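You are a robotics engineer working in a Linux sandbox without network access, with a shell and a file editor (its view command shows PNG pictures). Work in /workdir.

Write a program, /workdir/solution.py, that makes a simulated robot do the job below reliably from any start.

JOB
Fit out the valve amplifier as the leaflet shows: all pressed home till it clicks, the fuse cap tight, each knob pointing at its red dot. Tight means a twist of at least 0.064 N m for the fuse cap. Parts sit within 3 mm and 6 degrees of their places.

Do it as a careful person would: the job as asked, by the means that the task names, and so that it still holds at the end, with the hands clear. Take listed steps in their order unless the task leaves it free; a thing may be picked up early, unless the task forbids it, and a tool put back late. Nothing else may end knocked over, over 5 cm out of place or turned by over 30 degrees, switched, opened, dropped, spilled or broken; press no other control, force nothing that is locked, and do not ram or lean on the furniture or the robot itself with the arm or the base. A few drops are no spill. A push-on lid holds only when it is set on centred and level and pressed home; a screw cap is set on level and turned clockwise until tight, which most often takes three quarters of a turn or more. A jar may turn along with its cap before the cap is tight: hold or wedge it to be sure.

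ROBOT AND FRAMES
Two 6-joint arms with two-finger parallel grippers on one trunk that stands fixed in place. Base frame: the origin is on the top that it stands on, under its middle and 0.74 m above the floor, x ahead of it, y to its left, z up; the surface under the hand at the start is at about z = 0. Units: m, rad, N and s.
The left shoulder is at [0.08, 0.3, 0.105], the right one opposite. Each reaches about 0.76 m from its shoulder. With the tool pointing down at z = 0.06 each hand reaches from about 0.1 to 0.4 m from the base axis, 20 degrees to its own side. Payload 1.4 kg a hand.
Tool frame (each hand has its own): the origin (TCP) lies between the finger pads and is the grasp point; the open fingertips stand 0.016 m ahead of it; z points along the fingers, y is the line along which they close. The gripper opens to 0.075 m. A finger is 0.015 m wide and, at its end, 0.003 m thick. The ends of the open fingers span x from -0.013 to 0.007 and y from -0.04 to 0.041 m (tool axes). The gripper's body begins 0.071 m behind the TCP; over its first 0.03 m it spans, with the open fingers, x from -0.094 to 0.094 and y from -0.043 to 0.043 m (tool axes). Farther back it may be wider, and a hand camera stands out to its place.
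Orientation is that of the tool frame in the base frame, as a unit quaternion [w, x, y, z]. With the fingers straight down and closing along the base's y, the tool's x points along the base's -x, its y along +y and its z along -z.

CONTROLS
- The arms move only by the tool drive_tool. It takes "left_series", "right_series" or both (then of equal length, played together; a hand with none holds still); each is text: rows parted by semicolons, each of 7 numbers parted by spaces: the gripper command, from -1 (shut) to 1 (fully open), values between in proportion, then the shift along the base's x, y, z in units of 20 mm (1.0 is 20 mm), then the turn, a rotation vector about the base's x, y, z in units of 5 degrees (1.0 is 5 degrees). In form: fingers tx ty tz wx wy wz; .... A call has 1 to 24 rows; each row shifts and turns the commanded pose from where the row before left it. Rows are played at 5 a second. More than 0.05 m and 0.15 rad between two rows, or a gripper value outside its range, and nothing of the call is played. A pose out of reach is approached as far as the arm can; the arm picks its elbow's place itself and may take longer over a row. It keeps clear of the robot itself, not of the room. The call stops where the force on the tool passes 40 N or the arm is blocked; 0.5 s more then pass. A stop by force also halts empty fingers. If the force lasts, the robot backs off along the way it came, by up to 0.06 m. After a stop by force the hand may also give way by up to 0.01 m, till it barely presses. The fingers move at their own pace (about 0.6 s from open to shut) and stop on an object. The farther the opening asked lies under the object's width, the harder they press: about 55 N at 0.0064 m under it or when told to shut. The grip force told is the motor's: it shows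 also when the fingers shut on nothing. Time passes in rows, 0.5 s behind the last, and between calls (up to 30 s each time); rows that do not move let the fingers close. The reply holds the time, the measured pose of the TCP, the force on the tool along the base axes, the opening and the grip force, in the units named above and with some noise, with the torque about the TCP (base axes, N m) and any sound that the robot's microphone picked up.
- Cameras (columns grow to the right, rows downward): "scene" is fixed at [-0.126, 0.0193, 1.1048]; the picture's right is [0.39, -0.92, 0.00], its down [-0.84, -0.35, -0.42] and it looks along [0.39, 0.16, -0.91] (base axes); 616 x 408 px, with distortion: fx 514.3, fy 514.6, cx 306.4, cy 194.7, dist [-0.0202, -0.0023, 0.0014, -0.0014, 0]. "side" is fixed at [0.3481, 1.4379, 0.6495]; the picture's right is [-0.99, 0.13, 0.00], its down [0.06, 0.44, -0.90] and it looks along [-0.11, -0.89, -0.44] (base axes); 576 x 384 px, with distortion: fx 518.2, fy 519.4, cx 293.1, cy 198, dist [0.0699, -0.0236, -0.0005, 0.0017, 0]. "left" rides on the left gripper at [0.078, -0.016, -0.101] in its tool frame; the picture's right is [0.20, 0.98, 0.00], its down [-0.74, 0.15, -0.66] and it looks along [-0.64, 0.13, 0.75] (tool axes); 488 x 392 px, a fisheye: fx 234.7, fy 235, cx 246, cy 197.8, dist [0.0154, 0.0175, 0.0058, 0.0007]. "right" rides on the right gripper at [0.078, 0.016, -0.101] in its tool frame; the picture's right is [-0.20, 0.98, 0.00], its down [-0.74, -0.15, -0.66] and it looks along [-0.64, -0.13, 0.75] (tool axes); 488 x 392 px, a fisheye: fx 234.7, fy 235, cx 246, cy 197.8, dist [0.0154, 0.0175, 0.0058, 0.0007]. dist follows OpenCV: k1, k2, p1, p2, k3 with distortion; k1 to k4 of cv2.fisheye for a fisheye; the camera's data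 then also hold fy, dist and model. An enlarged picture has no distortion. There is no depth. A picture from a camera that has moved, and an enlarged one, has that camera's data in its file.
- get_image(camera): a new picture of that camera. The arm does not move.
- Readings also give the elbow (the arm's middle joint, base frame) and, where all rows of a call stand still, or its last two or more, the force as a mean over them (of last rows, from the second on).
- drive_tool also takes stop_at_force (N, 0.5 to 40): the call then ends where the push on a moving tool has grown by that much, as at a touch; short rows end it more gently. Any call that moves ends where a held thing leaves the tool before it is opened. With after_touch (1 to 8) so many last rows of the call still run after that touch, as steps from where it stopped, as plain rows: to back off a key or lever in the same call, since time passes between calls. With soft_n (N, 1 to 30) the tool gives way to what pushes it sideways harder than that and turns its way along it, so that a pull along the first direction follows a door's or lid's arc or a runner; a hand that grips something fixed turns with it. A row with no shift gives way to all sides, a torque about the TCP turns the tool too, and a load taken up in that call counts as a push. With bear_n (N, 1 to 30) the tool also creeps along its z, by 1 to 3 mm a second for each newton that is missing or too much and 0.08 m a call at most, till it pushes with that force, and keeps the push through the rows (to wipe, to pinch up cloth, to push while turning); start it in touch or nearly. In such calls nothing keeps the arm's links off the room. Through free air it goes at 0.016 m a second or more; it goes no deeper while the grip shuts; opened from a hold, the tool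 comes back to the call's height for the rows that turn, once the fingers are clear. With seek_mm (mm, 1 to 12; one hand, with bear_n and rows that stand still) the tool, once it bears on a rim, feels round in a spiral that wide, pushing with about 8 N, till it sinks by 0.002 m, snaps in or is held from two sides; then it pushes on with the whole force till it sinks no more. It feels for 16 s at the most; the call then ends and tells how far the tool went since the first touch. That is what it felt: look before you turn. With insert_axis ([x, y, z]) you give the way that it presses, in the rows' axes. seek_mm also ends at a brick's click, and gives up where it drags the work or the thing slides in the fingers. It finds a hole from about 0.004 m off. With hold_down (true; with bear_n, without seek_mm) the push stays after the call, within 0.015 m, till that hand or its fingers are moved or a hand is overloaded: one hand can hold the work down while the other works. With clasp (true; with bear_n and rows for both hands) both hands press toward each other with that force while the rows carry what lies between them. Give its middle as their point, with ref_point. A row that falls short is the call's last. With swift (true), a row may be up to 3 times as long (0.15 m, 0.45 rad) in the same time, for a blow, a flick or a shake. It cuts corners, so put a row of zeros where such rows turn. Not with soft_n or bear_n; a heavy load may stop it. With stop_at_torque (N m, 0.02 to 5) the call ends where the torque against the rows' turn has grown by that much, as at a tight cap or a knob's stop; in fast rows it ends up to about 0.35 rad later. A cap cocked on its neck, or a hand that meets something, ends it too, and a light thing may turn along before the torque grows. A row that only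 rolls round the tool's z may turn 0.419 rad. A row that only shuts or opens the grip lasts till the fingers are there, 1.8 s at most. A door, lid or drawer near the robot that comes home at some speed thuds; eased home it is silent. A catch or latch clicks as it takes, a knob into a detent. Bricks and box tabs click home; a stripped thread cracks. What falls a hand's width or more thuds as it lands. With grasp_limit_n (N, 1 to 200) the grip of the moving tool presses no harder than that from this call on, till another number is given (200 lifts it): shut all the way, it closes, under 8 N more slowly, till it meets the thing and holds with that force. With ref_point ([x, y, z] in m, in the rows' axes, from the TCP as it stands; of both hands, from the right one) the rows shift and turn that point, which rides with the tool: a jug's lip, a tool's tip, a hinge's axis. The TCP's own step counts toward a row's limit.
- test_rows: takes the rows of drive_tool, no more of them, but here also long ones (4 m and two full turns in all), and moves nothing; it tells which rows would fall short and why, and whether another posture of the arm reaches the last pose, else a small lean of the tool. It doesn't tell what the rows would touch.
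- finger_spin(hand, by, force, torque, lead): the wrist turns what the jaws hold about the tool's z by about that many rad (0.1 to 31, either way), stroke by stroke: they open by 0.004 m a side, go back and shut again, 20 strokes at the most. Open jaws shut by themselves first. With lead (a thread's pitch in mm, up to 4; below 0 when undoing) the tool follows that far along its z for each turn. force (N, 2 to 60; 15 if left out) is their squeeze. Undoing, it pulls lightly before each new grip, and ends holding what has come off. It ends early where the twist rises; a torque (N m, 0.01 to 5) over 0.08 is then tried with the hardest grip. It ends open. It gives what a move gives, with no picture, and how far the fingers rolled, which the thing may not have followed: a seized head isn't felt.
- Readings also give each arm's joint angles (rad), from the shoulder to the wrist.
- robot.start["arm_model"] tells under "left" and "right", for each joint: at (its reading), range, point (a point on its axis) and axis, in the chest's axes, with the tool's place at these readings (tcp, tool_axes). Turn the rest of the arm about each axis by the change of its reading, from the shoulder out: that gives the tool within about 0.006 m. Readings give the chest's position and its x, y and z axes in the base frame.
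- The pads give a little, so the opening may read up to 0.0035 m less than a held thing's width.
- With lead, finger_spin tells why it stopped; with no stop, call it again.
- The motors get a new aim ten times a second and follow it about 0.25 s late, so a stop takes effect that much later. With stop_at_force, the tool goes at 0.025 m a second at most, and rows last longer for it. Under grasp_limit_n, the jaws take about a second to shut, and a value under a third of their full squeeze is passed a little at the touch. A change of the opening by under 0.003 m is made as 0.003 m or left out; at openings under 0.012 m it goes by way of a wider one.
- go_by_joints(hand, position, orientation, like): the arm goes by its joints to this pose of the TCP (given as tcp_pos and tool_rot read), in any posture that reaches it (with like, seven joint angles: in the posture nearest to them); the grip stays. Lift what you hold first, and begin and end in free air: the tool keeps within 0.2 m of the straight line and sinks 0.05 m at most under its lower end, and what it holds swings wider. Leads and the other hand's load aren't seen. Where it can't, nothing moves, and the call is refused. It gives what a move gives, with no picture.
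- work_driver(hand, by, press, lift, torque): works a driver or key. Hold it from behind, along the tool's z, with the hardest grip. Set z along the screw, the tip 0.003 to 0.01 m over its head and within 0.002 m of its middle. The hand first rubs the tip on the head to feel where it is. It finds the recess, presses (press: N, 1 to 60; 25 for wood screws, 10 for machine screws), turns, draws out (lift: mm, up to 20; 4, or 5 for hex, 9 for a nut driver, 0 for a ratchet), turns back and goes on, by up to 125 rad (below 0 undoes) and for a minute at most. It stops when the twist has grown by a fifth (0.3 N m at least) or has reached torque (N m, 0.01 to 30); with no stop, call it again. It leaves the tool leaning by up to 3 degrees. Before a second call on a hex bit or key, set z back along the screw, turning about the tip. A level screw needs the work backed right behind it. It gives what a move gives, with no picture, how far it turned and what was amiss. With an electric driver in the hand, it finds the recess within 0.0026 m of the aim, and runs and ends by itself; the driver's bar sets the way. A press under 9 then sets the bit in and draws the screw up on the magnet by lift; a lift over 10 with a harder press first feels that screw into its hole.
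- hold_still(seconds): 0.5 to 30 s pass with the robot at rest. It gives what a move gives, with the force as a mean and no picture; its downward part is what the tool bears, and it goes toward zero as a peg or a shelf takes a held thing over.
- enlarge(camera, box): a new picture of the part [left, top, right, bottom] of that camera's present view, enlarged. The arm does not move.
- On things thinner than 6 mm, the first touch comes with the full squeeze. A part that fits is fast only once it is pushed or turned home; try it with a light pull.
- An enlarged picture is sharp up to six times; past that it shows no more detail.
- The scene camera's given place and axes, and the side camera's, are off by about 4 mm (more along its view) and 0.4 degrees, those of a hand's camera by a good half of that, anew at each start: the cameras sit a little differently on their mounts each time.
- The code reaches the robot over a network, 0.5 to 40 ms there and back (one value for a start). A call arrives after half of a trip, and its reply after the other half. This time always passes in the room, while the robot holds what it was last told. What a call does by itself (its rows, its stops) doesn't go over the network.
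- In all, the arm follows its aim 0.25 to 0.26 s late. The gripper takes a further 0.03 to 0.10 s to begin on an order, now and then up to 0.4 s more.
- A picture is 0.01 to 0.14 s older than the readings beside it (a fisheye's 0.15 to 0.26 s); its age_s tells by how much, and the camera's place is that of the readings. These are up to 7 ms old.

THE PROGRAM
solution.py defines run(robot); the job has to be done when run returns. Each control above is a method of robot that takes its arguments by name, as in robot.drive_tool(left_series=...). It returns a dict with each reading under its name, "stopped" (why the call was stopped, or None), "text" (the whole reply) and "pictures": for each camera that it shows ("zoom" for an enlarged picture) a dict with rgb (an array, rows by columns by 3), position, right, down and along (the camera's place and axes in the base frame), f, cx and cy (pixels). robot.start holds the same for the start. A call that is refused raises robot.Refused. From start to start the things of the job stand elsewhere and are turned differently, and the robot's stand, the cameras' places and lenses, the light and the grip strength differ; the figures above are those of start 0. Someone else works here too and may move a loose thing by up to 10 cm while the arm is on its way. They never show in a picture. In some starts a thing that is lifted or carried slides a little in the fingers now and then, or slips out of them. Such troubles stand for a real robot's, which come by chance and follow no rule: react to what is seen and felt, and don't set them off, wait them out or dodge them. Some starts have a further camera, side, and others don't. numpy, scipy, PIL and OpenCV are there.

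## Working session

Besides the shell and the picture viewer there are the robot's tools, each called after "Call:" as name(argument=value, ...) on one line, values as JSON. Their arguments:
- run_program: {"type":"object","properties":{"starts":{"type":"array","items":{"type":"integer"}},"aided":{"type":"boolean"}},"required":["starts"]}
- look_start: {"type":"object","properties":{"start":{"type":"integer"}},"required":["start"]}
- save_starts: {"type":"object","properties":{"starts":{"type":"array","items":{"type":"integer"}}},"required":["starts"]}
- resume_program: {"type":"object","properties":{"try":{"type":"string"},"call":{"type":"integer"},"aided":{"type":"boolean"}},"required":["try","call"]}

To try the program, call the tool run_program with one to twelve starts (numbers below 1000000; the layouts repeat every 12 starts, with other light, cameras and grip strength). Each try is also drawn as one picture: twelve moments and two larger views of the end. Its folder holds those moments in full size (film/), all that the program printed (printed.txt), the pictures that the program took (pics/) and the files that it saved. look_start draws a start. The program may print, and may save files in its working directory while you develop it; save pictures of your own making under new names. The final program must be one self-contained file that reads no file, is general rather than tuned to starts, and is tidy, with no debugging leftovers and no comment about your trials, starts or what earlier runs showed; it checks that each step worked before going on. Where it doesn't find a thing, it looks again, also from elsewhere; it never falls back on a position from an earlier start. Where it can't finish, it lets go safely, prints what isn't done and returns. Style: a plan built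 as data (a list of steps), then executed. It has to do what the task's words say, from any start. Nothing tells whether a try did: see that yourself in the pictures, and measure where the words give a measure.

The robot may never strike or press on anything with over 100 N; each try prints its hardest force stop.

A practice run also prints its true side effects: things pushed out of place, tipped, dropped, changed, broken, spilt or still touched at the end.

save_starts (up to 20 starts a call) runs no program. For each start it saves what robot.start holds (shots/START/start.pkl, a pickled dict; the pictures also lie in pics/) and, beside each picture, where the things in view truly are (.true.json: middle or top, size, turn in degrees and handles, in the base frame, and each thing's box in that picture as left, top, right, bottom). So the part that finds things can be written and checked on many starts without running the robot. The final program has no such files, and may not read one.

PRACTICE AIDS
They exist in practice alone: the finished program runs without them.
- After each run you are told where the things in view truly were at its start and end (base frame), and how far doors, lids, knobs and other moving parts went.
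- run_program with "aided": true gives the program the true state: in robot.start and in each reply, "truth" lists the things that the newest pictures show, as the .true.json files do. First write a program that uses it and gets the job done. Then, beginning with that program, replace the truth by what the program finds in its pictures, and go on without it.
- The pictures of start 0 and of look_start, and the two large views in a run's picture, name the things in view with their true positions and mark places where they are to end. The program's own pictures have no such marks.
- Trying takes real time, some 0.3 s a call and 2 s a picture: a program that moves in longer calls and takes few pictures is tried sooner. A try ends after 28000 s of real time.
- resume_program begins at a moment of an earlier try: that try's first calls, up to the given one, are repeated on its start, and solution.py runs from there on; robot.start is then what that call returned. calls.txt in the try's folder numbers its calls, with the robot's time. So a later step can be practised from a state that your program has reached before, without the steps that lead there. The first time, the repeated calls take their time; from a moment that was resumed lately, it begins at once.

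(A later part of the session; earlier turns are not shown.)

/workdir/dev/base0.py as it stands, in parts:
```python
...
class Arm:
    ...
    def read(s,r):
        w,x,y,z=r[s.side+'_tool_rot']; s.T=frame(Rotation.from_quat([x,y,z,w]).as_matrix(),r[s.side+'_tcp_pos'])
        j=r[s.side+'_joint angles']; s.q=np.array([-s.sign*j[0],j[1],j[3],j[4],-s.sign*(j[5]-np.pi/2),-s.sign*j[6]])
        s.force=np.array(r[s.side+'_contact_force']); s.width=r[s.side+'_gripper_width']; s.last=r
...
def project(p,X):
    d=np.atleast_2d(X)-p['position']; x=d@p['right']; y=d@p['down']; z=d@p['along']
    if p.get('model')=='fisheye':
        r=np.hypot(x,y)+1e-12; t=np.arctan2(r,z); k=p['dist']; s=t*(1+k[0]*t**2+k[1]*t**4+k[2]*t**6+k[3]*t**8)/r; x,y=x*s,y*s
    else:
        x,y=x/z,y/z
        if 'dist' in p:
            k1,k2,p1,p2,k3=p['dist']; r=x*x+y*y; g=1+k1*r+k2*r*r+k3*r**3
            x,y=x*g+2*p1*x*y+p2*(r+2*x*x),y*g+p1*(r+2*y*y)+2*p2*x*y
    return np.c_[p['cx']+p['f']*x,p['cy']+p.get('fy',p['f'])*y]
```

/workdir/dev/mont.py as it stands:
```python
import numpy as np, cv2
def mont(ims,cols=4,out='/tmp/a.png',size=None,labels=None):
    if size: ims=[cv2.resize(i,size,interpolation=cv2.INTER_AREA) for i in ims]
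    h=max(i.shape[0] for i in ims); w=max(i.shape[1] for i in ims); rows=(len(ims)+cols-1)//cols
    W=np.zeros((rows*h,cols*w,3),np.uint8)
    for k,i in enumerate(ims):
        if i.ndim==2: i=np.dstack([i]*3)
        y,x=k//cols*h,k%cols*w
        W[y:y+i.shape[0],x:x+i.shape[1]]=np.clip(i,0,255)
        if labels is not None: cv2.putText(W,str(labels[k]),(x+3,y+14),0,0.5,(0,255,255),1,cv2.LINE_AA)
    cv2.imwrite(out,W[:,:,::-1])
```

View /tmp/a.png

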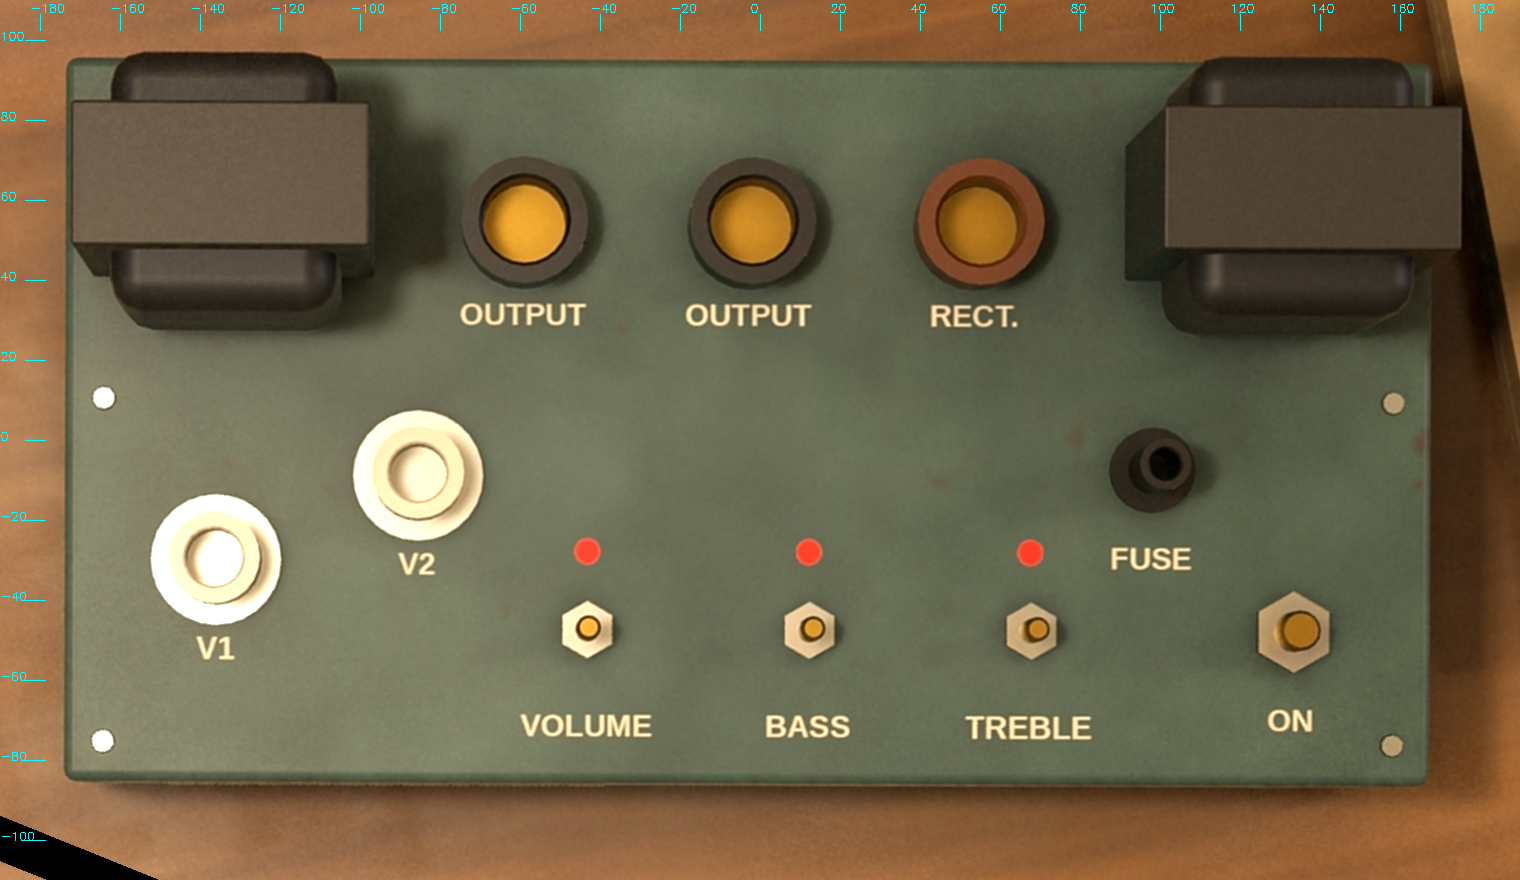

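```bash
cd /workdir; cat > src/a_geometry.py <<'E'
import itertools
from collections import namedtuple

import cv2
import numpy as np
from scipy.optimize import least_squares
from scipy.spatial import ConvexHull
from scipy.spatial.transform import Rotation

MM = 0.001
DEG = np.pi / 180
UP = np.array([0.0, 0.0, 1.0])


# ---------------------------------------------------------------- geometry

def turn(axis, angle):
    """Rotation matrix (or a stack of them) about a coordinate axis."""
    c, s = np.cos(angle), np.sin(angle)
    i, j = (axis + 1) % 3, (axis + 2) % 3
    R = np.zeros(np.shape(angle) + (3, 3))
    R[..., axis, axis] = 1
    R[..., i, i], R[..., j, j], R[..., j, i], R[..., i, j] = c, c, s, -s
    return R


def frame(R=np.eye(3), p=(0, 0, 0)):
    T = np.zeros(np.broadcast_shapes(np.shape(R)[:-2], np.shape(p)[:-1]) + (4, 4))
    T[..., :3, :3], T[..., :3, 3], T[..., 3, 3] = R, p, 1
    return T


def shift(x, y, z):
    return frame(p=(x, y, z))


def flat(x, y, yaw, z=0.0):
    return frame(turn(2, yaw), (x, y, z))


def inv(T):
    return frame(T[:3, :3].T, -T[:3, :3].T @ T[:3, 3])


def apply(T, points):
    return np.asarray(points) @ T[:3, :3].T + T[:3, 3]


def rotvec(R):
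    return Rotation.from_matrix(R).as_rotvec()


def rotmat(v):
    return Rotation.from_rotvec(v).as_matrix()


def nudge(d):
    """The small motion (shift, rotation vector) as a frame."""
    return frame(rotmat(d[3:6]), d[:3])


def twist(T):
    return np.r_[T[:3, 3], rotvec(T[:3, :3])]


def yaw_of(T):
    return np.arctan2(T[1, 0], T[0, 0])


def tilt_of(T):
    return np.arccos(np.clip(T[2, 2], -1, 1))


def wrap(angle):
    return (angle + np.pi) % (2 * np.pi) - np.pi


def norm(v):
    return np.linalg.norm(v, axis=-1)


def unit(v):
    return v / (norm(v)[..., None] + 1e-12)


def swing(a, b):
    """The least rotation that takes direction a to direction b."""
    axis = np.cross(a, b)
    return rotmat(unit(axis) * np.arctan2(norm(axis), a @ b))


def carry_spread(T):
    """Maps a small motion given in frame T to the same motion in T's parent."""
    R, A = T[:3, :3], np.zeros((6, 6))
    A[:3, :3] = A[3:, 3:] = R
    A[:3, 3:] = np.cross(T[:3, 3], R.T).T
    return A


E
cat > src/b_shape.py <<'E'
# ---------------------------------------------------------------- shapes

class Shape:
    """A rigid thing: the edges that it shows and the solids that hide others. Built in mm."""

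    def __init__(self):
        self.creases = np.zeros((0, 4, 3))
        self.convex = np.zeros(0, bool)
        self.walls = np.zeros((0, 6))
        self.tubes = np.zeros((0, 6))
        self.hulls = []

    def crease(self, points, tangents, face_a, face_b, convex=True):
        new = np.stack(np.broadcast_arrays(points * MM, tangents, face_a, face_b), 1)
        self.creases = np.concatenate([self.creases, new])
        self.convex = np.r_[self.convex, np.full(len(new), convex)]
        return self

    def ring(self, x, y, r, z, face_a=(0, 1), face_b=(0, 1), convex=True):
        """A level circle between two faces, whose normals are given as (outward, upward)."""
        count = 24 if r < 6.1 else 48
        a = (np.arange(count) + 0.5) * 2 * np.pi / count
        out = np.c_[np.cos(a), np.sin(a), 0 * a]
        return self.crease(out * r + (x, y, z), np.cross(UP, out), out * face_a[0] + UP * face_a[1],
                           out * face_b[0] + UP * face_b[1], convex)

    def line(self, a, b, face_a=UP, face_b=UP, convex=True, step=4.0):
        a, b = np.array(a, float), np.array(b, float)
        count = max(2, round(norm(b - a) / step))
        along = (np.arange(count)[:, None] + 0.5) / count
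        return self.crease(a + (b - a) * along, unit(b - a), np.array(face_a), np.array(face_b), convex)

    def lathe(self, x, y, profile, smooth=(), solid=True):
        """A turned body. The profile (r, z) runs up the outside, over the top and down any bore."""
        profile = np.array(profile, float)
        steps = unit(np.diff(profile, axis=0))
        faces = np.c_[steps[:, 1], -steps[:, 0]]
        for k, (r, z) in enumerate(profile):
            if r > 0 and k not in smooth:
                a, b = faces[max(k - 1, 0)], faces[min(k, len(faces) - 1)]
                self.ring(x, y, r, z, a, b, a[0] * b[1] - a[1] * b[0] >= 0)
        bores = [(min(p[1], q[1]), p[0]) for p, q in zip(profile, profile[1:]) if q[1] < p[1]]
        bore = max([r for _, r in bores], default=-1)
        for p, q, face in zip(profile, profile[1:], faces):
            if q[1] > p[1]:
                count = max(1, round(norm(q - p) / 1.7))
                at = p + (q - p) * (np.arange(count)[:, None] + 0.5) / count
                new = np.c_[np.tile((x, y), (count, 1)) * MM, at * MM, np.tile(face, (count, 1))]
                self.walls = np.r_[self.walls, new]
                if solid:
                    self.tubes = np.r_[self.tubes, np.array([[x, y, p[1], q[1], bore, min(p[0], q[0])]]) * MM]
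        return self

    def hull(self, corners):
        self.hulls.append(np.unique(ConvexHull(np.array(corners) * MM).equations.round(9), axis=0))
        return self

    def prism(self, outline, z0, z1, step=4.0, foot=True, solid=True):
        """An upright body over a convex outline that runs anticlockwise."""
        outline = np.array(outline, float)
        sides = np.cross(unit(np.c_[np.roll(outline, -1, 0) - outline, np.zeros(len(outline))]), UP)
        for k, (a, b) in enumerate(zip(outline, np.roll(outline, -1, 0))):
            self.line((*a, z1), (*b, z1), UP, sides[k], step=step)
            if foot:
                self.line((*a, z0), (*b, z0), sides[k], sides[k], step=step)
                self.line((*a, z0), (*a, z1), sides[k - 1], sides[k], step=step)
        return self.hull([(*p, z) for p in outline for z in (z0, z1)]) if solid else self

    def edges(self, eye):
        """Edge points and tangents as seen from eye, and which of them face it."""
        points, tangents, face_a, face_b = self.creases.transpose(1, 0, 2)
        ray = unit(eye - points)
        a, b = (ray * face_a).sum(1) > 0.03, (ray * face_b).sum(1) > 0.03
        found = [(points, tangents, np.where(self.convex, a | b, a & b))]
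        x, y, r, z, out, up = self.walls.T
        cosine = (r - up * (eye[2] - z) / out) / np.hypot(eye[0] - x, eye[1] - y)
        for side in (-1, 1):
            angle = np.arctan2(eye[1] - y, eye[0] - x) + side * np.arccos(np.clip(cosine, -1, 1))
            c, s = np.cos(angle), np.sin(angle)
            points = np.c_[x + r * c, y + r * s, z]
            found.append((points, unit(np.cross(np.c_[out * c, out * s, up], points - eye)), abs(cosine) < 0.97))
        return [np.concatenate(column) for column in zip(*found)]

    def hides(self, points, eye, margin=-0.15 * MM):
        """Which points this shape, grown by margin, hides from eye."""
        ray = eye - points
        hidden = np.zeros(len(points), bool)
        if len(self.tubes):
            x, y, z0, z1, inner, outer = self.tubes.T[:, :, None]
            rise = np.where(abs(ray[:, 2]) < 1e-9, 1e-9, ray[:, 2])
            ta, tb = (z0 - margin - points[:, 2]) / rise, (z1 + margin - points[:, 2]) / rise
            first, last = np.maximum(np.minimum(ta, tb), 0), np.minimum(np.maximum(ta, tb), 1)
            dx, dy = points[:, 0] - x, points[:, 1] - y
            nearest = -(dx * ray[:, 0] + dy * ray[:, 1]) / (ray[:, 0] ** 2 + ray[:, 1] ** 2 + 1e-12)
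            near, start, end = (np.hypot(dx + t * ray[:, 0], dy + t * ray[:, 1])
                                for t in (np.clip(nearest, first, last), first, last))
            hidden |= ((last > first) & (near < outer + margin) & (np.maximum(start, end) > inner - margin)).any(0)
        for planes in self.hulls:
            gap = points @ planes[:, :3].T + planes[:, 3] - margin
            rate = ray @ planes[:, :3].T
            t = -gap / np.where(abs(rate) < 1e-12, 1e-12, rate)
            enter = np.where(rate <= -1e-12, t, 0).max(1).clip(0)
            hidden |= np.where(rate > -1e-12, t, 1).min(1).clip(None, 1) > enter
        return hidden


def rectangle(x0, x1, y0, y1):
    return [(x0, y0), (x1, y0), (x1, y1), (x0, y1)]


def polygon(x, y, r, corners, start):
    return [(x + r * np.cos(a), y + r * np.sin(a)) for a in start + np.arange(corners) * 2 * np.pi / corners]


E
cat > src/c_vision.py <<'E'
# ---------------------------------------------------------------- pictures and edge fitting

class Picture:
    """A picture with its lens. Points are given in the camera's own frame."""

    def __init__(self, data):
        self.data, self.rgb = data, data["rgb"]
        self.height, self.width = self.rgb.shape[:2]
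        self.fisheye = data.get("model") == "fisheye"
        axes = Rotation.from_matrix(np.c_[data["right"], data["down"], data["along"]]).as_matrix()
        self.pose = frame(axes, data["position"])
        red, green, blue = cv2.split(np.log(cv2.GaussianBlur(self.rgb.astype(np.float32), (0, 0), 0.6) + 25))
        chroma = [cv2.GaussianBlur(c, (0, 0), 0.7) for c in (2.0 * (red - green), 1.2 * (green - blue))]
        self.tones = cv2.merge([0.3 * red + 0.5 * green + 0.2 * blue] + chroma)

    def project(self, points):
        x, y, z = np.moveaxis(np.asarray(points), -1, 0)
        lens = self.data
        if self.fisheye:
            r = np.hypot(x, y) + 1e-12
            angle = np.arctan2(r, z)
            scale = angle * np.polyval([*lens["dist"][::-1], 1], angle ** 2) / r
            x, y = x * scale, y * scale
        else:
            x, y = x / np.maximum(z, 1e-4), y / np.maximum(z, 1e-4)
            if "dist" in lens:
                k1, k2, p1, p2, k3 = lens["dist"]
                r = np.minimum(x * x + y * y, 1.5)
                gain = np.polyval([k3, k2, k1, 1], r)
                x, y = (x * gain + 2 * p1 * x * y + p2 * (r + 2 * x * x),
                        y * gain + 2 * p2 * x * y + p1 * (r + 2 * y * y))
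        return np.stack([lens["cx"] + lens["f"] * x, lens["cy"] + lens.get("fy", lens["f"]) * y], -1) + PIXEL_ORIGIN

    def inside(self, pixels, border=3):
        u, v = np.moveaxis(pixels, -1, 0)
        good = (u > border) & (u < self.width - 1 - border) & (v > border) & (v < self.height - 1 - border)
        if self.fisheye:
            good &= np.hypot(u - self.data["cx"], v - self.data["cy"]) < 0.515 * self.width - border
        return good

    def sample(self, pixels, image=None):
        pixels = pixels.astype(np.float32)
        return cv2.remap(self.tones if image is None else image, pixels[..., 0], pixels[..., 1],
                         cv2.INTER_LINEAR, borderMode=cv2.BORDER_REPLICATE)

    def contrast(self, pixels, normals, offsets):
        """How much the picture changes across each edge, at each offset along its normal."""
        tangents = normals[:, ::-1] * (1, -1)
        at = pixels[:, None] + normals[:, None] * offsets[:, None]
        across = sum(self.sample(at + (0.75 * normals + k * tangents)[:, None])
                     - self.sample(at + (k * tangents - 0.75 * normals)[:, None]) for k in (-1.3, 0, 1.3))
        return norm(across) / 3 * self.inside(at)


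PIXEL_ORIGIN = 0.0
Edges = namedtuple("Edges", "picture index points pixels normals slope")
Fit = namedtuple("Fit", "pose spread share count")


def visible_edges(picture, shape, pose, covers=()):
    """The shape's edges in a picture, with how far each moves (px) as the shape moves in its own frame."""
    eye = inv(pose)[:3, 3]
    points, tangents, facing = shape.edges(eye)
    placed = apply(pose, points)
    index = np.flatnonzero(facing & picture.inside(picture.project(placed)) & (placed[:, 2] > 0.01))
    index = index[~shape.hides(points[index], eye)]
    for cover, cover_pose, margin in covers:
        back = inv(cover_pose)
        index = index[~cover.hides(apply(back, placed[index]), back[:3, 3], margin)]
    points, placed = points[index], placed[index]
    pixels = picture.project(placed)
    moves = np.stack([picture.project(placed + 1e-5 * axis) - pixels for axis in pose[:3, :3].T], 1) / 1e-5
    normals = unit(np.einsum("nk,nkj->nj", tangents[index], moves))[:, ::-1] * (1, -1)
    slope = np.einsum("nkj,nj->nk", moves, normals)
    return Edges(picture, index, points, pixels, normals, np.c_[slope, np.cross(points, slope)])


def edge_peaks(edges, reach, keep=4):
    """The strongest few changes along each edge's normal: their offsets and their clearness (0 to 1)."""
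    offsets = np.arange(-reach - 1, reach + 1.01, 0.5)
    g = edges.picture.contrast(edges.pixels, edges.normals, offsets)
    left, mid, right = g[:, :-2], g[:, 1:-1], g[:, 2:]
    strength = np.where((mid > left) & (mid >= right) & (left > 0) & (right > 0), mid, 0)
    where = offsets[1:-1] + 0.25 * (right - left) / np.maximum(2 * mid - left - right, 1e-9)
    best = np.argsort(-strength, 1)[:, :keep]
    strength = np.take_along_axis(strength, best, 1)
    return np.take_along_axis(where, best, 1), strength ** 2 / (strength ** 2 + 0.07 ** 2)


def settle(pictures, shape, pose, prior, spread, covers, widths):
    """Pulls a pose onto the nearest edges, narrowing the search through the widths (px of a plain picture)."""
    trust = np.linalg.inv(spread)
    share, count, known = 0.0, 0, trust
    for width in widths:
        parts = []
        for picture in pictures:
            edges = visible_edges(picture, shape, pose, covers)
            if len(edges.index):
                zoom = 1.0 if "dist" in picture.data else np.sqrt(max(picture.data["f"] / 235, 1))
                where, clear = edge_peaks(edges, np.ceil(2.5 * width * zoom + 1))
                parts.append((edges.slope / zoom, where / zoom, clear))
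        if not parts:
            break
        slope, where, clear = (np.concatenate(column) for column in zip(*parts))
        off, step = twist(inv(prior) @ pose), np.zeros(6)
        for _ in range(4):
            miss = where - (slope @ step)[:, None]
            likely = clear * np.exp(-0.5 * (miss / width) ** 2)
            weight = likely / (likely.sum(1, keepdims=True) + 0.25) / (2.0 * width) ** 2
            known = trust + slope.T @ (slope * weight.sum(1)[:, None])
            step = np.linalg.solve(known, slope.T @ (weight * where).sum(1) - trust @ off)
        pose = pose @ nudge(step)
        share, count = likely.max(1).mean(), len(slope)
    return Fit(pose, np.linalg.inv(known), share, count)


def rough_poses(picture, shape, prior, spread, covers, keep):
    """Searches the poses that the spread allows and gives the few whose edges match best."""
    edges = visible_edges(picture, shape, prior, covers)
    if len(edges.index) < 12:
        return [prior]
    pick = np.linspace(0, len(edges.index) - 1, min(len(edges.index), 350)).astype(int)
    root = np.linalg.cholesky(spread)
    _, size, ways = np.linalg.svd(edges.slope[pick] @ root / np.sqrt(len(pick)), full_matrices=False)
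    grain = 1.3
    while np.prod(2 * np.floor(2.6 * size / grain) + 1) > 24000:
        grain *= 1.1
    if size[0] < 0.8:
        return [prior]
    grid = np.array(list(itertools.product(*[np.arange(-n, n + 1) * grain / max(s, 1e-9)
                                             for s, n in zip(size, np.floor(2.6 * size / grain))])))
    grid = grid[norm(grid) < 3.2]
    steps = grid @ ways @ root.T
    points, pixels, normals = edges.points[pick], edges.pixels[pick], edges.normals[pick]
    moves = np.stack([picture.project(apply(prior @ nudge(1e-4 * d), points)) - pixels for d in np.eye(6)]) / 1e-4
    way = np.round(np.arctan2(normals[:, 1], normals[:, 0]) / np.pi * 8).astype(int) % 8
    maps = np.pad(direction_maps(picture, grain), ((0, 0), (1, 1), (1, 1)))
    u = (pixels[:, 0] + 1.5 + steps @ moves[..., 0]).astype(int).clip(0, picture.width + 1)
    v = (pixels[:, 1] + 1.5 + steps @ moves[..., 1]).astype(int).clip(0, picture.height + 1)
    score = maps[way, v, u].mean(1) * (1 - 0.015 * (grid ** 2).sum(1))
    found = []
    for _ in range(keep):
        best = np.argmax(score)
        found.append(prior @ nudge(steps[best]))
        score[norm((grid - grid[best]) * size) < 2.2 * grain] = -1
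    return found


def direction_maps(picture, grain):
    """For eight directions, where the picture has an edge across that direction and not along it."""
    gx, gy = (cv2.Sobel(picture.tones, cv2.CV_32F, i, 1 - i, scale=0.19) for i in (1, 0))
    xx, xy, yy = (gx * gx).sum(2), (gx * gy).sum(2), (gy * gy).sum(2)
    valid = picture.inside(np.dstack(np.meshgrid(np.arange(picture.width), np.arange(picture.height))))
    maps = []
    for a in np.arange(8) * np.pi / 8:
        aligned = ((xx - yy) * np.cos(2 * a) + 2 * xy * np.sin(2 * a)) / (xx + yy + 0.07 ** 2)
        m = (valid * np.maximum(aligned, 0) ** 2).astype(np.float32)
        maps.append(cv2.GaussianBlur(m, (0, 0), 0.6 * grain) - 0.7 * cv2.GaussianBlur(m, (0, 0), 3 * grain + 2))
    return np.array(maps)


def fit_shape(pictures, shape, prior, spread, covers=(), keep=4):
    """The pose of a shape in the camera's frame. The spread is the prior's, in the shape's own frame."""
    starts = rough_poses(pictures[0], shape, prior, spread, covers, keep)
    tries = [settle(pictures[:1], shape, start, prior, spread, covers, (2.5, 1.6, 1.0, 0.8)) for start in starts]
    most = max(t.count for t in tries) + 1
    best = max(tries, key=lambda t: t.share * np.sqrt(t.count / most))
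    return settle(pictures, shape, best.pose, prior, spread, covers, (1.0, 0.7, 0.5, 0.5))


E
cat > dev/lib.py <<'E'
import glob,pickle,sys,time
for f in sorted(glob.glob('/workdir/src/[a-y]*.py')): exec(compile(open(f).read(),f,'exec'))
from mont import mont
np.set_printoptions(precision=4,suppress=True,linewidth=170)
def draw(pic,items,scale=1,gain=1.0):
    im=cv2.resize(np.clip(pic.rgb*gain,0,255).astype(np.uint8),None,fx=scale,fy=scale,interpolation=cv2.INTER_CUBIC)
    for k,(shape,pose,covers) in enumerate(items):
        e=visible_edges(pic,shape,pose,covers)
        for u,v in (e.pixels+0.5)*scale-0.5: cv2.circle(im,(int(u*8),int(v*8)),6,[(0,255,255),(255,0,255),(255,255,0),(0,255,0)][k%4],-1,cv2.LINE_AA,3)
    return im
E
cat > dev/cal_models.py <<'E'
from lib import *
PC=dict(top=52.,ox0=-57,ox1=0,ox2=57,oy=48,oR=15.6,oh=11,orr=11,ofl=1,v1x=-133,v1y=-35,v2x=-82.3,v2y=-14,vF=16,vFh=1,vR=11.3,vh=12,vr=7.6,vfl=5,
  kx0=-40,kx1=15,kx2=70,ky=-52,kN=7.2,kNh=2,kr=2.9,kh=13,dy=-32.5,dr=3.3,fx=100.3,fy=-12,fF=10.5,fFh=3,fR=6.3,fh=20,fr=4,lx=135.5,ly=-52,lN=10,lNh=2.5,lr=4.4,lh=12,
  sx=161,sy0=5,sy1=-80,sr=2.7,sh=0.6,tx0=95,tx1=165,ty0=36,ty1=70,th=62,ex=169.6,ey=89.6,ez=-0.6)
def chassis(P):
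    g=type('P',(),P); s=Shape(); t=g.top
    for x in (g.ox0,g.ox1,g.ox2): s.lathe(x,g.oy,[(g.oR,t),(g.oR,t+g.oh),(g.orr,t+g.oh),(g.orr,t+g.ofl),(0,t+g.ofl)])
    for x,y in ((g.v1x,g.v1y),(g.v2x,g.v2y)): s.lathe(x,y,[(g.vF,t),(g.vF,t+g.vFh),(g.vR,t+g.vFh),(g.vR,t+g.vh),(g.vr,t+g.vh),(g.vr,t+g.vfl),(0,t+g.vfl)],smooth=(0,))
    for x in (g.kx0,g.kx1,g.kx2):
        s.prism(polygon(x,g.ky,g.kN,6,np.pi/6),t,t+g.kNh,step=2.4,foot=False).lathe(x,g.ky,[(g.kr,t+g.kNh),(g.kr,t+g.kh),(0,t+g.kh)]).ring(x,g.dy,g.dr,t)
    s.lathe(g.fx,g.fy,[(g.fF,t),(g.fF,t+g.fFh),(g.fR,t+g.fFh),(g.fR,t+g.fh),(g.fr,t+g.fh),(g.fr,t+5)],smooth=(5,))
    s.prism(polygon(g.lx,g.ly,g.lN,6,np.pi/6),t,t+g.lNh,step=2.5,foot=False).lathe(g.lx,g.ly,[(g.lr,t+g.lNh),(g.lr,t+g.lh),(0,t+g.lh)])
    for x in (-g.sx,g.sx):
        for y in (g.sy0,g.sy1): s.ring(x,y,g.sr,t+g.sh)
    for a,b in ((g.tx0,g.tx1),(-g.tx1,-g.tx0)):
        s.prism(rectangle(a,b,g.ty0,g.ty1),t,t+g.th); s.hull([(*p,z) for p in rectangle(a+7,b-7,22,84) for z in (t,t+57)])
    s.prism(rectangle(-g.ex,g.ex,-g.ey,g.ey),0,t+g.ez,foot=False,step=6)
    return s
def rough_fingers(w):
    s=Shape()
    for k in (-1,1):
        y=w*500
        s.hull([(x,k*(y+t),z) for x,t,z in ((-8,-3,19),(10,-3,19),(-8,6,19),(10,6,19),(0,-3,-71),(-75,-3,-71),(0,32,-62),(-75,32,-62))])
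    s.hull([(x,y,z) for x in (-95,5) for y in (-85,85) for z in (-68,-200)])
    return s
MOUNT={}
if __name__=='__main__':
    S=chassis(PC); ims=[]; out=[]
    for st in (7,5,2):
        L=pickle.load(open(f'../runs/007_start{st}/log.pkl','rb')); C=L[0]['C']
        for i,l in enumerate(L):
            if l['kind']=='hand' and l['of']=='C':
                pics=[Picture(L[i+k]['pic']) for k in range(3)]
                tool=inv(pics[0].pose)@l['T']; prior=inv(pics[0].pose)@C
                A=carry_spread(inv(prior)@tool)
                spread=A@np.diag(np.r_[[6*MM]*3,[3*DEG]*3]**2)@A.T
                cov=[(rough_fingers(0.075),tool,0)]
                t=time.time(); f=fit_shape(pics,S,prior,spread,cov)
                d=twist(inv(l['T'])@C@inv(f.pose)@tool)
                print(st,i,l['side'],round(f.share,2),f.count,(d[:3]/MM).round(1),(d[3:]/DEG).round(1),l['q'].round(2),round(time.time()-t,1))
                ims.append(draw(pics[0],[(S,f.pose,cov)])); out.append((st,i,f.pose))
    pickle.dump(out,open('/tmp/poses.pkl','wb'))
    mont(ims[::5][:8],4)
E
cd dev; python3 cal_models.py
```

```text
7 11 left 0.41 1965 [-4.6 -1.1  8.6] [-0.6  0.6 -0.5] [-1.22  0.37  1.28  1.48  0.    0.  ] 0.3
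7 14 left 0.41 2199 [-2.  -3.6 10.8] [-1.3 -0.4 -0.1] [-1.11  0.31  1.36  1.47  0.   -0.89] 0.3
7 17 left 0.48 2066 [-3.2  0.4  8.6] [-0.3  0.2 -0.4] [-0.88  0.3   1.38  1.46  0.    0.89] 0.5
7 20 left 0.43 2599 [-2.1 -1.3  7.6] [-0.9 -0.2  0.2] [-0.78  0.36  1.3   1.48 -0.    0.  ] 0.4
7 23 left 0.4 2367 [-2.7  0.3  6.4] [-1.   0.3 -0.4] [-0.99  0.07  1.66  1.42 -0.    0.01] 0.4
7 26 left 0.41 2333 [ 0.3 -2.8  6.3] [-1.  -0.6 -0.1] [-0.88 -0.    1.73  1.42 -0.   -0.86] 0.4
7 29 left 0.47 1925 [-1.3 -1.7  6.1] [-1.3 -0.1 -0.6] [-0.59  0.12  1.59  1.42 -0.    0.87] 0.4
7 32 left 0.48 2229 [ 0.2 -1.2  7. ] [-1.  -0.9  0.3] [-0.47  0.2   1.51  1.43 -0.   -0.  ] 0.4
7 35 left 0.4 1981 [-3.3  1.   6. ] [-0.5  0.1 -0.4] [-0.61 -0.16  1.87  1.43  0.    0.01] 0.4
7 38 left 0.44 1890 [-0.5 -0.1  6.3] [-0.4 -0.7  0.4] [-0.45 -0.23  1.93  1.44  0.   -0.83] 0.5
7 61 right 0.49 2394 [8.8 2.9 2.9] [-2.4  0.3 -0. ] [0.83 0.41 1.22 1.51 0.01 0.9 ] 0.4
7 64 right 0.42 2027 [4.4 6.4 5.3] [-2.5 -1.7  0.4] [ 1.2   0.36  1.3   1.49 -0.    0.  ] 0.3
7 67 right 0.46 2130 [-2.8  6.3  6.7] [-0.3 -1.8  0.7] [ 1.32  0.28  1.41  1.45 -0.   -0.9 ] 0.4
5 11 left 0.5 2283 [ 1.1 -2.8  4.8] [ 1.5 -1.  -3.6] [ 0.32 -0.31  1.98  1.47  0.    0.81] 0.4
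5 14 left 0.5 2150 [ 1.5 -3.8  2.5] [ 1.6  0.6 -3.2] [ 0.5  -0.25  1.95  1.44 -0.    0.01] 0.3
5 17 left 0.49 2015 [0.5 0.5 2.3] [ 2.1  0.4 -3.5] [ 0.32  0.1   1.62  1.42  0.   -0.  ] 0.3
5 20 left 0.49 1828 [-0.3 -4.1  2.4] [ 0.1  1.5 -3.2] [ 0.44  0.04  1.68  1.42 -0.   -0.86] 0.2
5 23 left 0.46 2326 [ 2.9 -2.7  3.2] [ 0.4  0.4 -4.1] [-0.36 -0.4   2.03  1.49  0.01  0.78] 0.6
5 26 left 0.55 2446 [ 1.1 -2.   2.5] [ 0.7  0.5 -3.1] [-0.16 -0.3   1.99  1.47  0.   -0.  ] 0.6
5 29 left 0.49 2725 [ 1.4 -1.9  1.8] [ 0.5  0.2 -3.3] [-0.09  0.05  1.68  1.4   0.   -0.  ] 0.4
5 32 left 0.49 2267 [-0.  -2.5  1.5] [ 0.2  0.5 -3. ] [ 0.05  0.    1.72  1.42  0.   -0.85] 0.4
5 35 left 0.53 1830 [ 6.1 -3.9  4.8] [-0.1  0.5 -3.7] [-0.88 -0.22  1.91  1.44  0.    0.82] 0.4
5 38 left 0.5 2166 [ 2.5 -0.8  3.8] [-0.2  0.9 -2.7] [-0.71 -0.15  1.87  1.43 -0.    0.  ] 0.4
5 41 left 0.48 1873 [ 2.2 -1.   2.3] [-0.1  0.4 -3.3] [-0.47  0.17  1.56  1.42 -0.   -0.  ] 0.6
5 44 left 0.46 2182 [-1.6 -1.7  2.8] [-0.5  0.3 -2.9] [-0.34  0.11  1.6   1.43 -0.   -0.88] 0.4
2 11 left 0.48 2136 [-0.4 -0.4  5. ] [-0.7 -2.3  0. ] [-0.63 -0.04  1.77  1.41  0.01  0.86] 0.5
2 14 left 0.53 2242 [ 3.1 -0.4  4.4] [ 1.3 -1.7  0.5] [-0.48  0.03  1.7   1.42 -0.    0.  ] 0.4
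2 17 left 0.47 2468 [3.5 1.3 4.5] [ 1.5 -1.7  0.2] [-0.39  0.41  1.24  1.49 -0.   -0.  ] 0.5
2 20 left 0.44 1816 [4.3 3.3 1.5] [ 1.7 -0.1  0.5] [-0.28  0.35  1.31  1.48  0.   -0.9 ] 0.4
2 23 left 0.52 2287 [-2.2 -1.4  6.5] [-0.7 -1.8 -0.3] [-0.94  0.15  1.56  1.44  0.    0.87] 0.5
2 26 left 0.49 2297 [ 2.  -3.1  4.6] [ 0.9 -0.9  0. ] [-0.83  0.21  1.49  1.44 -0.    0.01] 0.7
2 29 left 0.51 1581 [-3.2 -1.2  7.4] [-0.7 -1.8 -0.2] [-1.14  0.44  1.19  1.51 -0.    0.9 ] 0.2
2 52 right 0.53 2274 [-6.8 -0.4  5.1] [ 4.4 -4.4 -3.3] [0.93 0.38 1.27 1.48 0.01 0.91] 0.3
```

View /tmp/a.png

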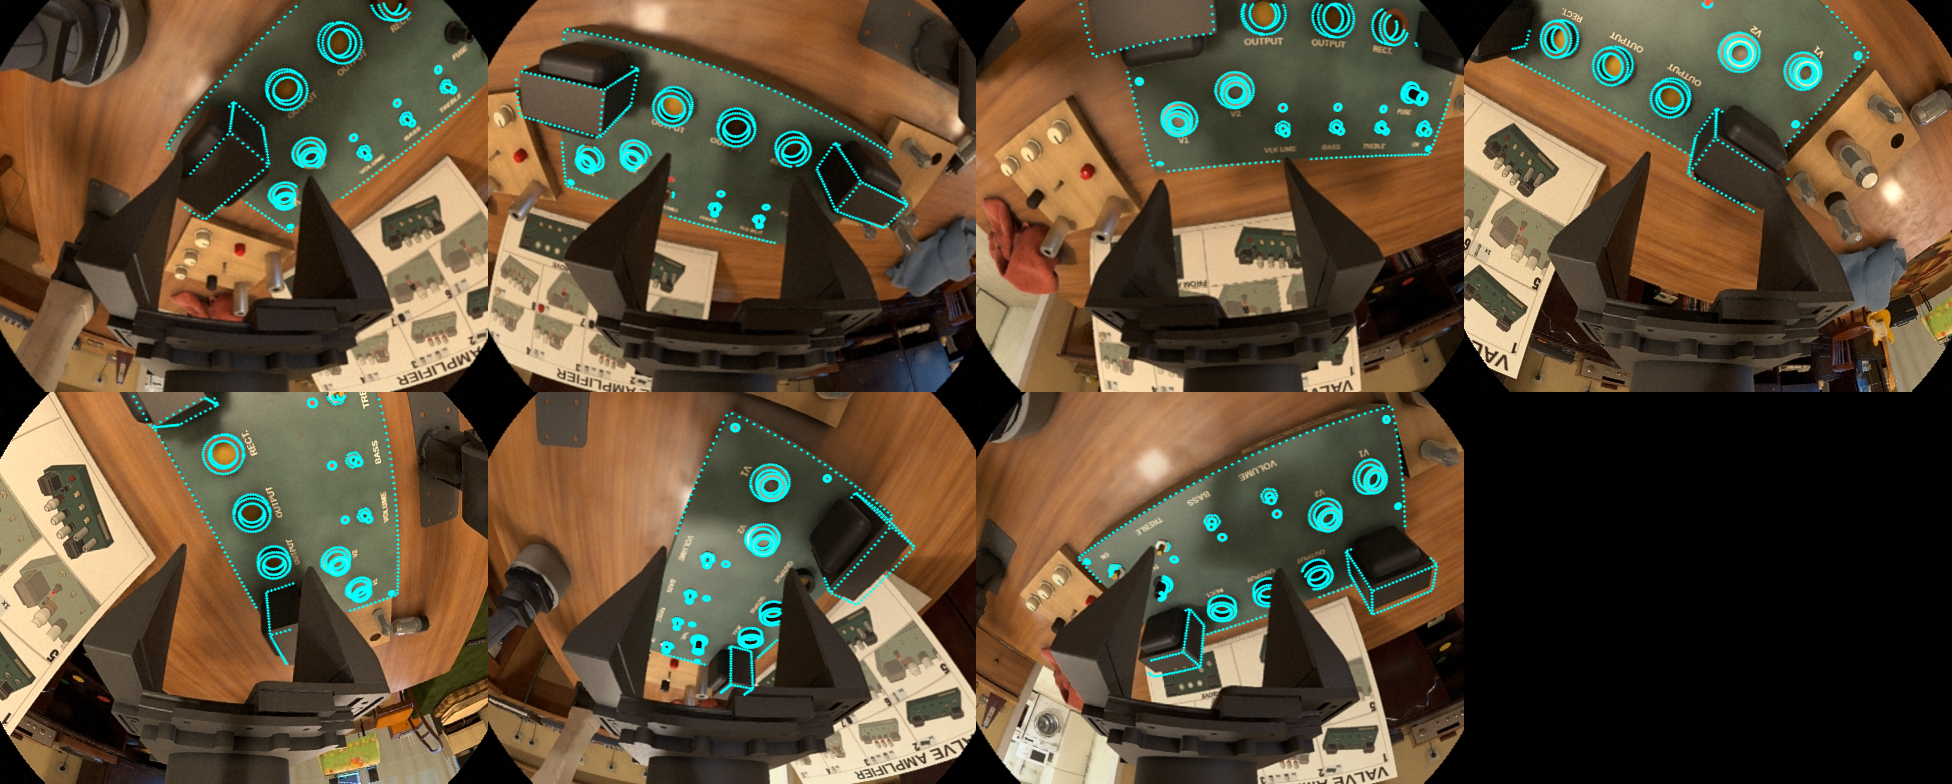

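```bash
cd /workdir/dev; cat > ba.py <<'E'
from lib import *
def adjust(build,P,free,views,widths=(2,1.5,1,1,0.7,0.5,0.5,0.4),pose_sd=None,nuis=True,psd=3.0):
    """views: list of dict(pics,pose,covers). joint fit of params (mm) and poses"""
    P=dict(P); nu=np.zeros(4)
    for w in widths:
        S=build(P); Sd=[build({**P,k:P[k]+0.01}) for k in free]
        assert all(len(s.creases)==len(S.creases) for s in Sd)
        nf=len(free)+4; H=np.eye(nf)/psd**2; H[-4:,-4:]=np.eye(4)*(1 if nuis else 1e9); b=np.zeros(nf); keep=[]; tot=[]
        for v in views:
            eye=inv(v['pose'])[:3,3]; p0=S.edges(eye)[0]
            D=[]
            for s in Sd:
                p1=s.edges(eye)[0]
                D.append((p1-p0)/0.01 if p1.shape==p0.shape else 0*p0)
            D=np.stack(D,1)
            Hv=np.zeros((nf+6,nf+6)); bv=np.zeros(nf+6)
            for pic in v['pics']:
                e=visible_edges(pic,S,v['pose'],v['covers'])
                if len(e.index)==0: continue
                zoom=1.0 if 'dist' in pic.data else np.sqrt(max(min(pic.data['f'],1400)/235,1))
                where,clear=edge_peaks(e,np.ceil(2.5*w*zoom+1))
                N=np.zeros((len(e.index),4)); k=0 if pic.fisheye else 2; N[:,k:k+2]=e.normals
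                where=where-(N@nu)[:,None]
                lk=clear*np.exp(-0.5*(where/zoom/w)**2); wt=lk/(lk.sum(1,keepdims=True)+0.25)/(w*zoom)**2*(0.2 if pic.fisheye else 1)
                J=np.c_[np.einsum('nfk,nk->nf',D[e.index],e.slope[:,:3]),N,e.slope]
                Hv+=J.T@(J*wt.sum(1)[:,None]); bv+=J.T@(wt*where).sum(1); tot.append(lk.max(1).mean())
            Hv[nf:,nf:]+=v.get('trust',np.diag([1e4]*3+[1e2]*3))
            if 'prior' in v: bv[nf:]-=v['trust']@twist(inv(v['prior'])@v['pose'])
            K=np.linalg.inv(Hv[nf:,nf:]); H+=Hv[:nf,:nf]-Hv[:nf,nf:]@K@Hv[nf:,:nf]; b+=bv[:nf]-Hv[:nf,nf:]@K@bv[nf:]; keep.append((K,Hv[nf:,:nf],bv[nf:]))
        d=np.linalg.solve(H,b)
        for k,x in zip(free,d): P[k]+=x
        nu+=d[-4:]
        for v,(K,Hp,bp) in zip(views,keep): v['pose']=v['pose']@nudge(K@(bp-Hp@d))
        print(w,round(np.mean(tot),3),nu.round(2),flush=True)
    sd=np.sqrt(np.diag(np.linalg.inv(H)))
    print(' '.join(f'{k}={P[k]:.2f}'+(f'(±{s:.1f})' if s>0.08 else '') for k,s in zip(free,sd)))
    return P
E
cat > cal_c.py <<'E'
from cal_models import *
from ba import adjust
poses=pickle.load(open('/tmp/poses.pkl','rb')); LL={st:pickle.load(open(f'../runs/007_start{st}/log.pkl','rb')) for st in (7,5,2)}
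views=[]
for st,i,pose in poses:
    L=LL[st]; pics=[Picture(L[i+k]['pic']) for k in range(3)]; tool=inv(pics[0].pose)@L[i]['T']
    views.append(dict(pics=pics,pose=pose,covers=[(rough_fingers(0.075),tool,0)]))
free=[k for k in PC if k not in ('top','kx1','ky','ky','kx0')]
P=adjust(chassis,PC,free,views,widths=(2,2,1.5,1.5,1,1,1,0.7,0.7,0.5,0.5,0.4,0.4,0.4))
pickle.dump(P,open('/tmp/PC.pkl','wb')); S=chassis(P)
pickle.dump([(st,i,v['pose']) for (st,i,_),v in zip(poses,views)],open('/tmp/poses2.pkl','wb'))
mont([draw(views[k]['pics'][j],[(S,views[k]['pose'],views[k]['covers'])],2,1.3) for k,j in ((7,1),(15,2))],2)
E
time python3 cal_c.py
```

```text
Traceback (most recent call last):
  File "/workdir/dev/cal_c.py", line 9, in <module>
    P=adjust(chassis,PC,free,views,widths=(2,2,1.5,1.5,1,1,1,0.7,0.7,0.5,0.5,0.4,0.4,0.4))
  File "/workdir/dev/ba.py", line 7, in adjust
    assert all(len(s.creases)==len(S.creases) for s in Sd)
           ~~~^^^^^^^^^^^^^^^^^^^^^^^^^^^^^^^^^^^^^^^^^^^^
AssertionError

real	0m2.120s
user	0m1.206s
sys	0m0.522s
```

View /tmp/a.png

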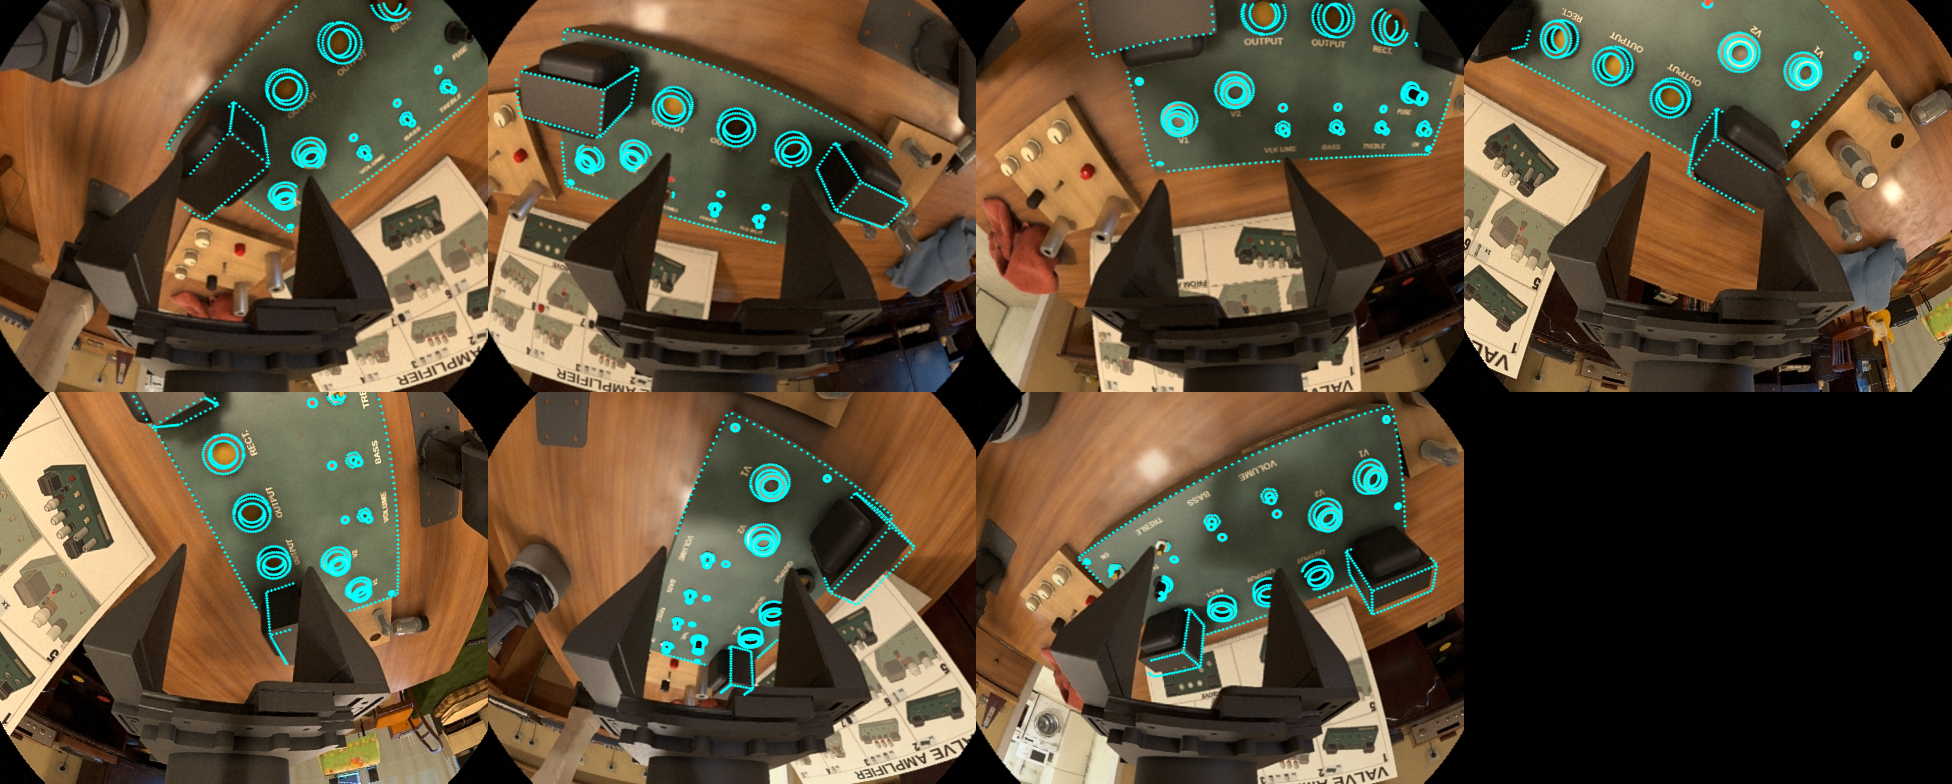

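```bash
cd /workdir/dev; sed -i 's/P=dict(P); nu=np.zeros(4)/P={k:v+(np.random.rand()*0.004 if k in free else 0) for k,v in P.items()}; nu=np.zeros(4)/; s/P\[k\]+0.01}/P[k]+1e-5}/; s/(p1-p0)\/0.01/(p1-p0)\/1e-5/; /assert all/d' ba.py; time python3 cal_c.py
```

```text
2 0.805 [-0.09 -0.07  0.26  0.3 ]
2 0.839 [-0.2  -0.09  0.23  0.51]
1.5 0.821 [-0.29 -0.06  0.17  0.73]
1.5 0.836 [-0.34 -0.04  0.09  0.83]
1 0.786 [-0.36 -0.03  0.08  0.86]
1 0.798 [-0.36 -0.04  0.08  0.85]
1 0.805 [-0.37 -0.04  0.07  0.82]
0.7 0.743 [-0.38 -0.06  0.05  0.75]
0.7 0.753 [-0.39 -0.09  0.05  0.64]
0.5 0.677 [-0.41 -0.13  0.    0.48]
0.5 0.683 [-0.42 -0.15 -0.02  0.42]
0.4 0.626 [-0.44 -0.17 -0.07  0.34]
0.4 0.63 [-0.45 -0.19 -0.09  0.26]
0.4 0.633 [-0.45 -0.21 -0.11  0.19]
ox0=-55.99 ox1=-0.02 ox2=55.98 oy=47.96 oR=15.44 oh=11.06 orr=10.31 ofl=0.04 v1x=-131.98 v1y=-35.02 v2x=-82.00 v2y=-14.04 vF=16.03 vFh=1.71 vR=11.29 vh=11.33 vr=6.95 vfl=2.36 kx2=70.01 kN=7.14 kNh=2.64 kr=2.79 kh=13.77 dy=-32.51 dr=3.02 fx=99.98 fy=-12.01 fF=10.43 fFh=2.66 fR=6.14 fh=20.40 fr=3.56 lx=134.92 ly=-51.94 lN=10.15 lNh=2.63 lr=4.67 lh=11.20 sx=159.98 sy0=4.96 sy1=-79.94 sr=2.57 sh=0.65 tx0=93.20 tx1=162.85 ty0=35.19 ty1=68.71 th=57.10 ex=169.86 ey=89.74 ez=-2.44
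real	0m29.170s
user	0m40.809s
sys	0m0.521s
```

```bash
cd /workdir/dev; sed -i 's/^PIXEL_ORIGIN = 0.0/PIXEL_ORIGIN = -0.5/' ../src/c_vision.py; cat > cal_c.py <<'E'
from cal_models import *
from ba import adjust
poses=pickle.load(open('/tmp/poses2.pkl','rb')); LL={st:pickle.load(open(f'../runs/007_start{st}/log.pkl','rb')) for st in (7,5,2)}
views=[]
for st,i,pose in poses:
    L=LL[st]; pics=[Picture(L[i+k]['pic']) for k in range(3)]; tool=inv(pics[0].pose)@L[i]['T']
    views.append(dict(pics=pics,pose=pose,covers=[(rough_fingers(0.075),tool,0)]))
PC=pickle.load(open('/tmp/PC.pkl','rb')); PC['foot']=-2
def ch(P):
    s=chassis(P); o=np.array(rectangle(-170,170,-90,90))
    for a,b in zip(o,np.roll(o,-1,0)):
        n=np.cross(unit(np.r_[b-a,0]),UP); s.line((*a,P['foot']),(*b,P['foot']),n,n)
    return s
free=[k for k in PC if k not in ('top','kx1','ky','ky','kx0')]
P=adjust(ch,PC,free,views,widths=(2,1.5,1,1,1,0.7,0.7,0.7,0.7,0.7,0.5,0.5,0.5,0.5,0.4,0.4,0.4))
pickle.dump(P,open('/tmp/PC2.pkl','wb')); S=ch(P)
pickle.dump([(st,i,v['pose']) for (st,i,_),v in zip(poses,views)],open('/tmp/poses3.pkl','wb'))
mont([draw(views[k]['pics'][j],[(S,views[k]['pose'],views[k]['covers'])],2,1.3) for k,j in ((4,2),(15,2))],2)
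E
python3 cal_c.py | tail -5
```

```text
0.5 0.686 [0.09 0.29 0.5  0.72]
0.4 0.629 [0.06 0.27 0.44 0.64]
0.4 0.633 [0.05 0.25 0.41 0.6 ]
0.4 0.634 [0.04 0.25 0.39 0.57]
ox0=-55.98 ox1=-0.01 ox2=55.99 oy=47.96 oR=15.43 oh=11.05 orr=10.31 ofl=0.02 v1x=-131.98 v1y=-35.02 v2x=-82.00 v2y=-14.04 vF=16.03 vFh=1.71 vR=11.28 vh=11.34 vr=6.96 vfl=2.37 kx2=70.01 kN=7.14 kNh=2.64 kr=2.81 kh=13.64 dy=-32.51 dr=3.02 fx=99.98 fy=-12.01 fF=10.42 fFh=2.67 fR=6.14 fh=20.40 fr=3.57 lx=134.93 ly=-51.95 lN=10.15 lNh=2.65 lr=4.73 lh=10.98 sx=159.98 sy0=4.98 sy1=-79.96 sr=2.57 sh=0.65 tx0=93.16 tx1=162.89 ty0=35.29 ty1=68.54 th=57.01 ex=169.87 ey=89.75 ez=-2.45 foot=4.46(±0.1)
```

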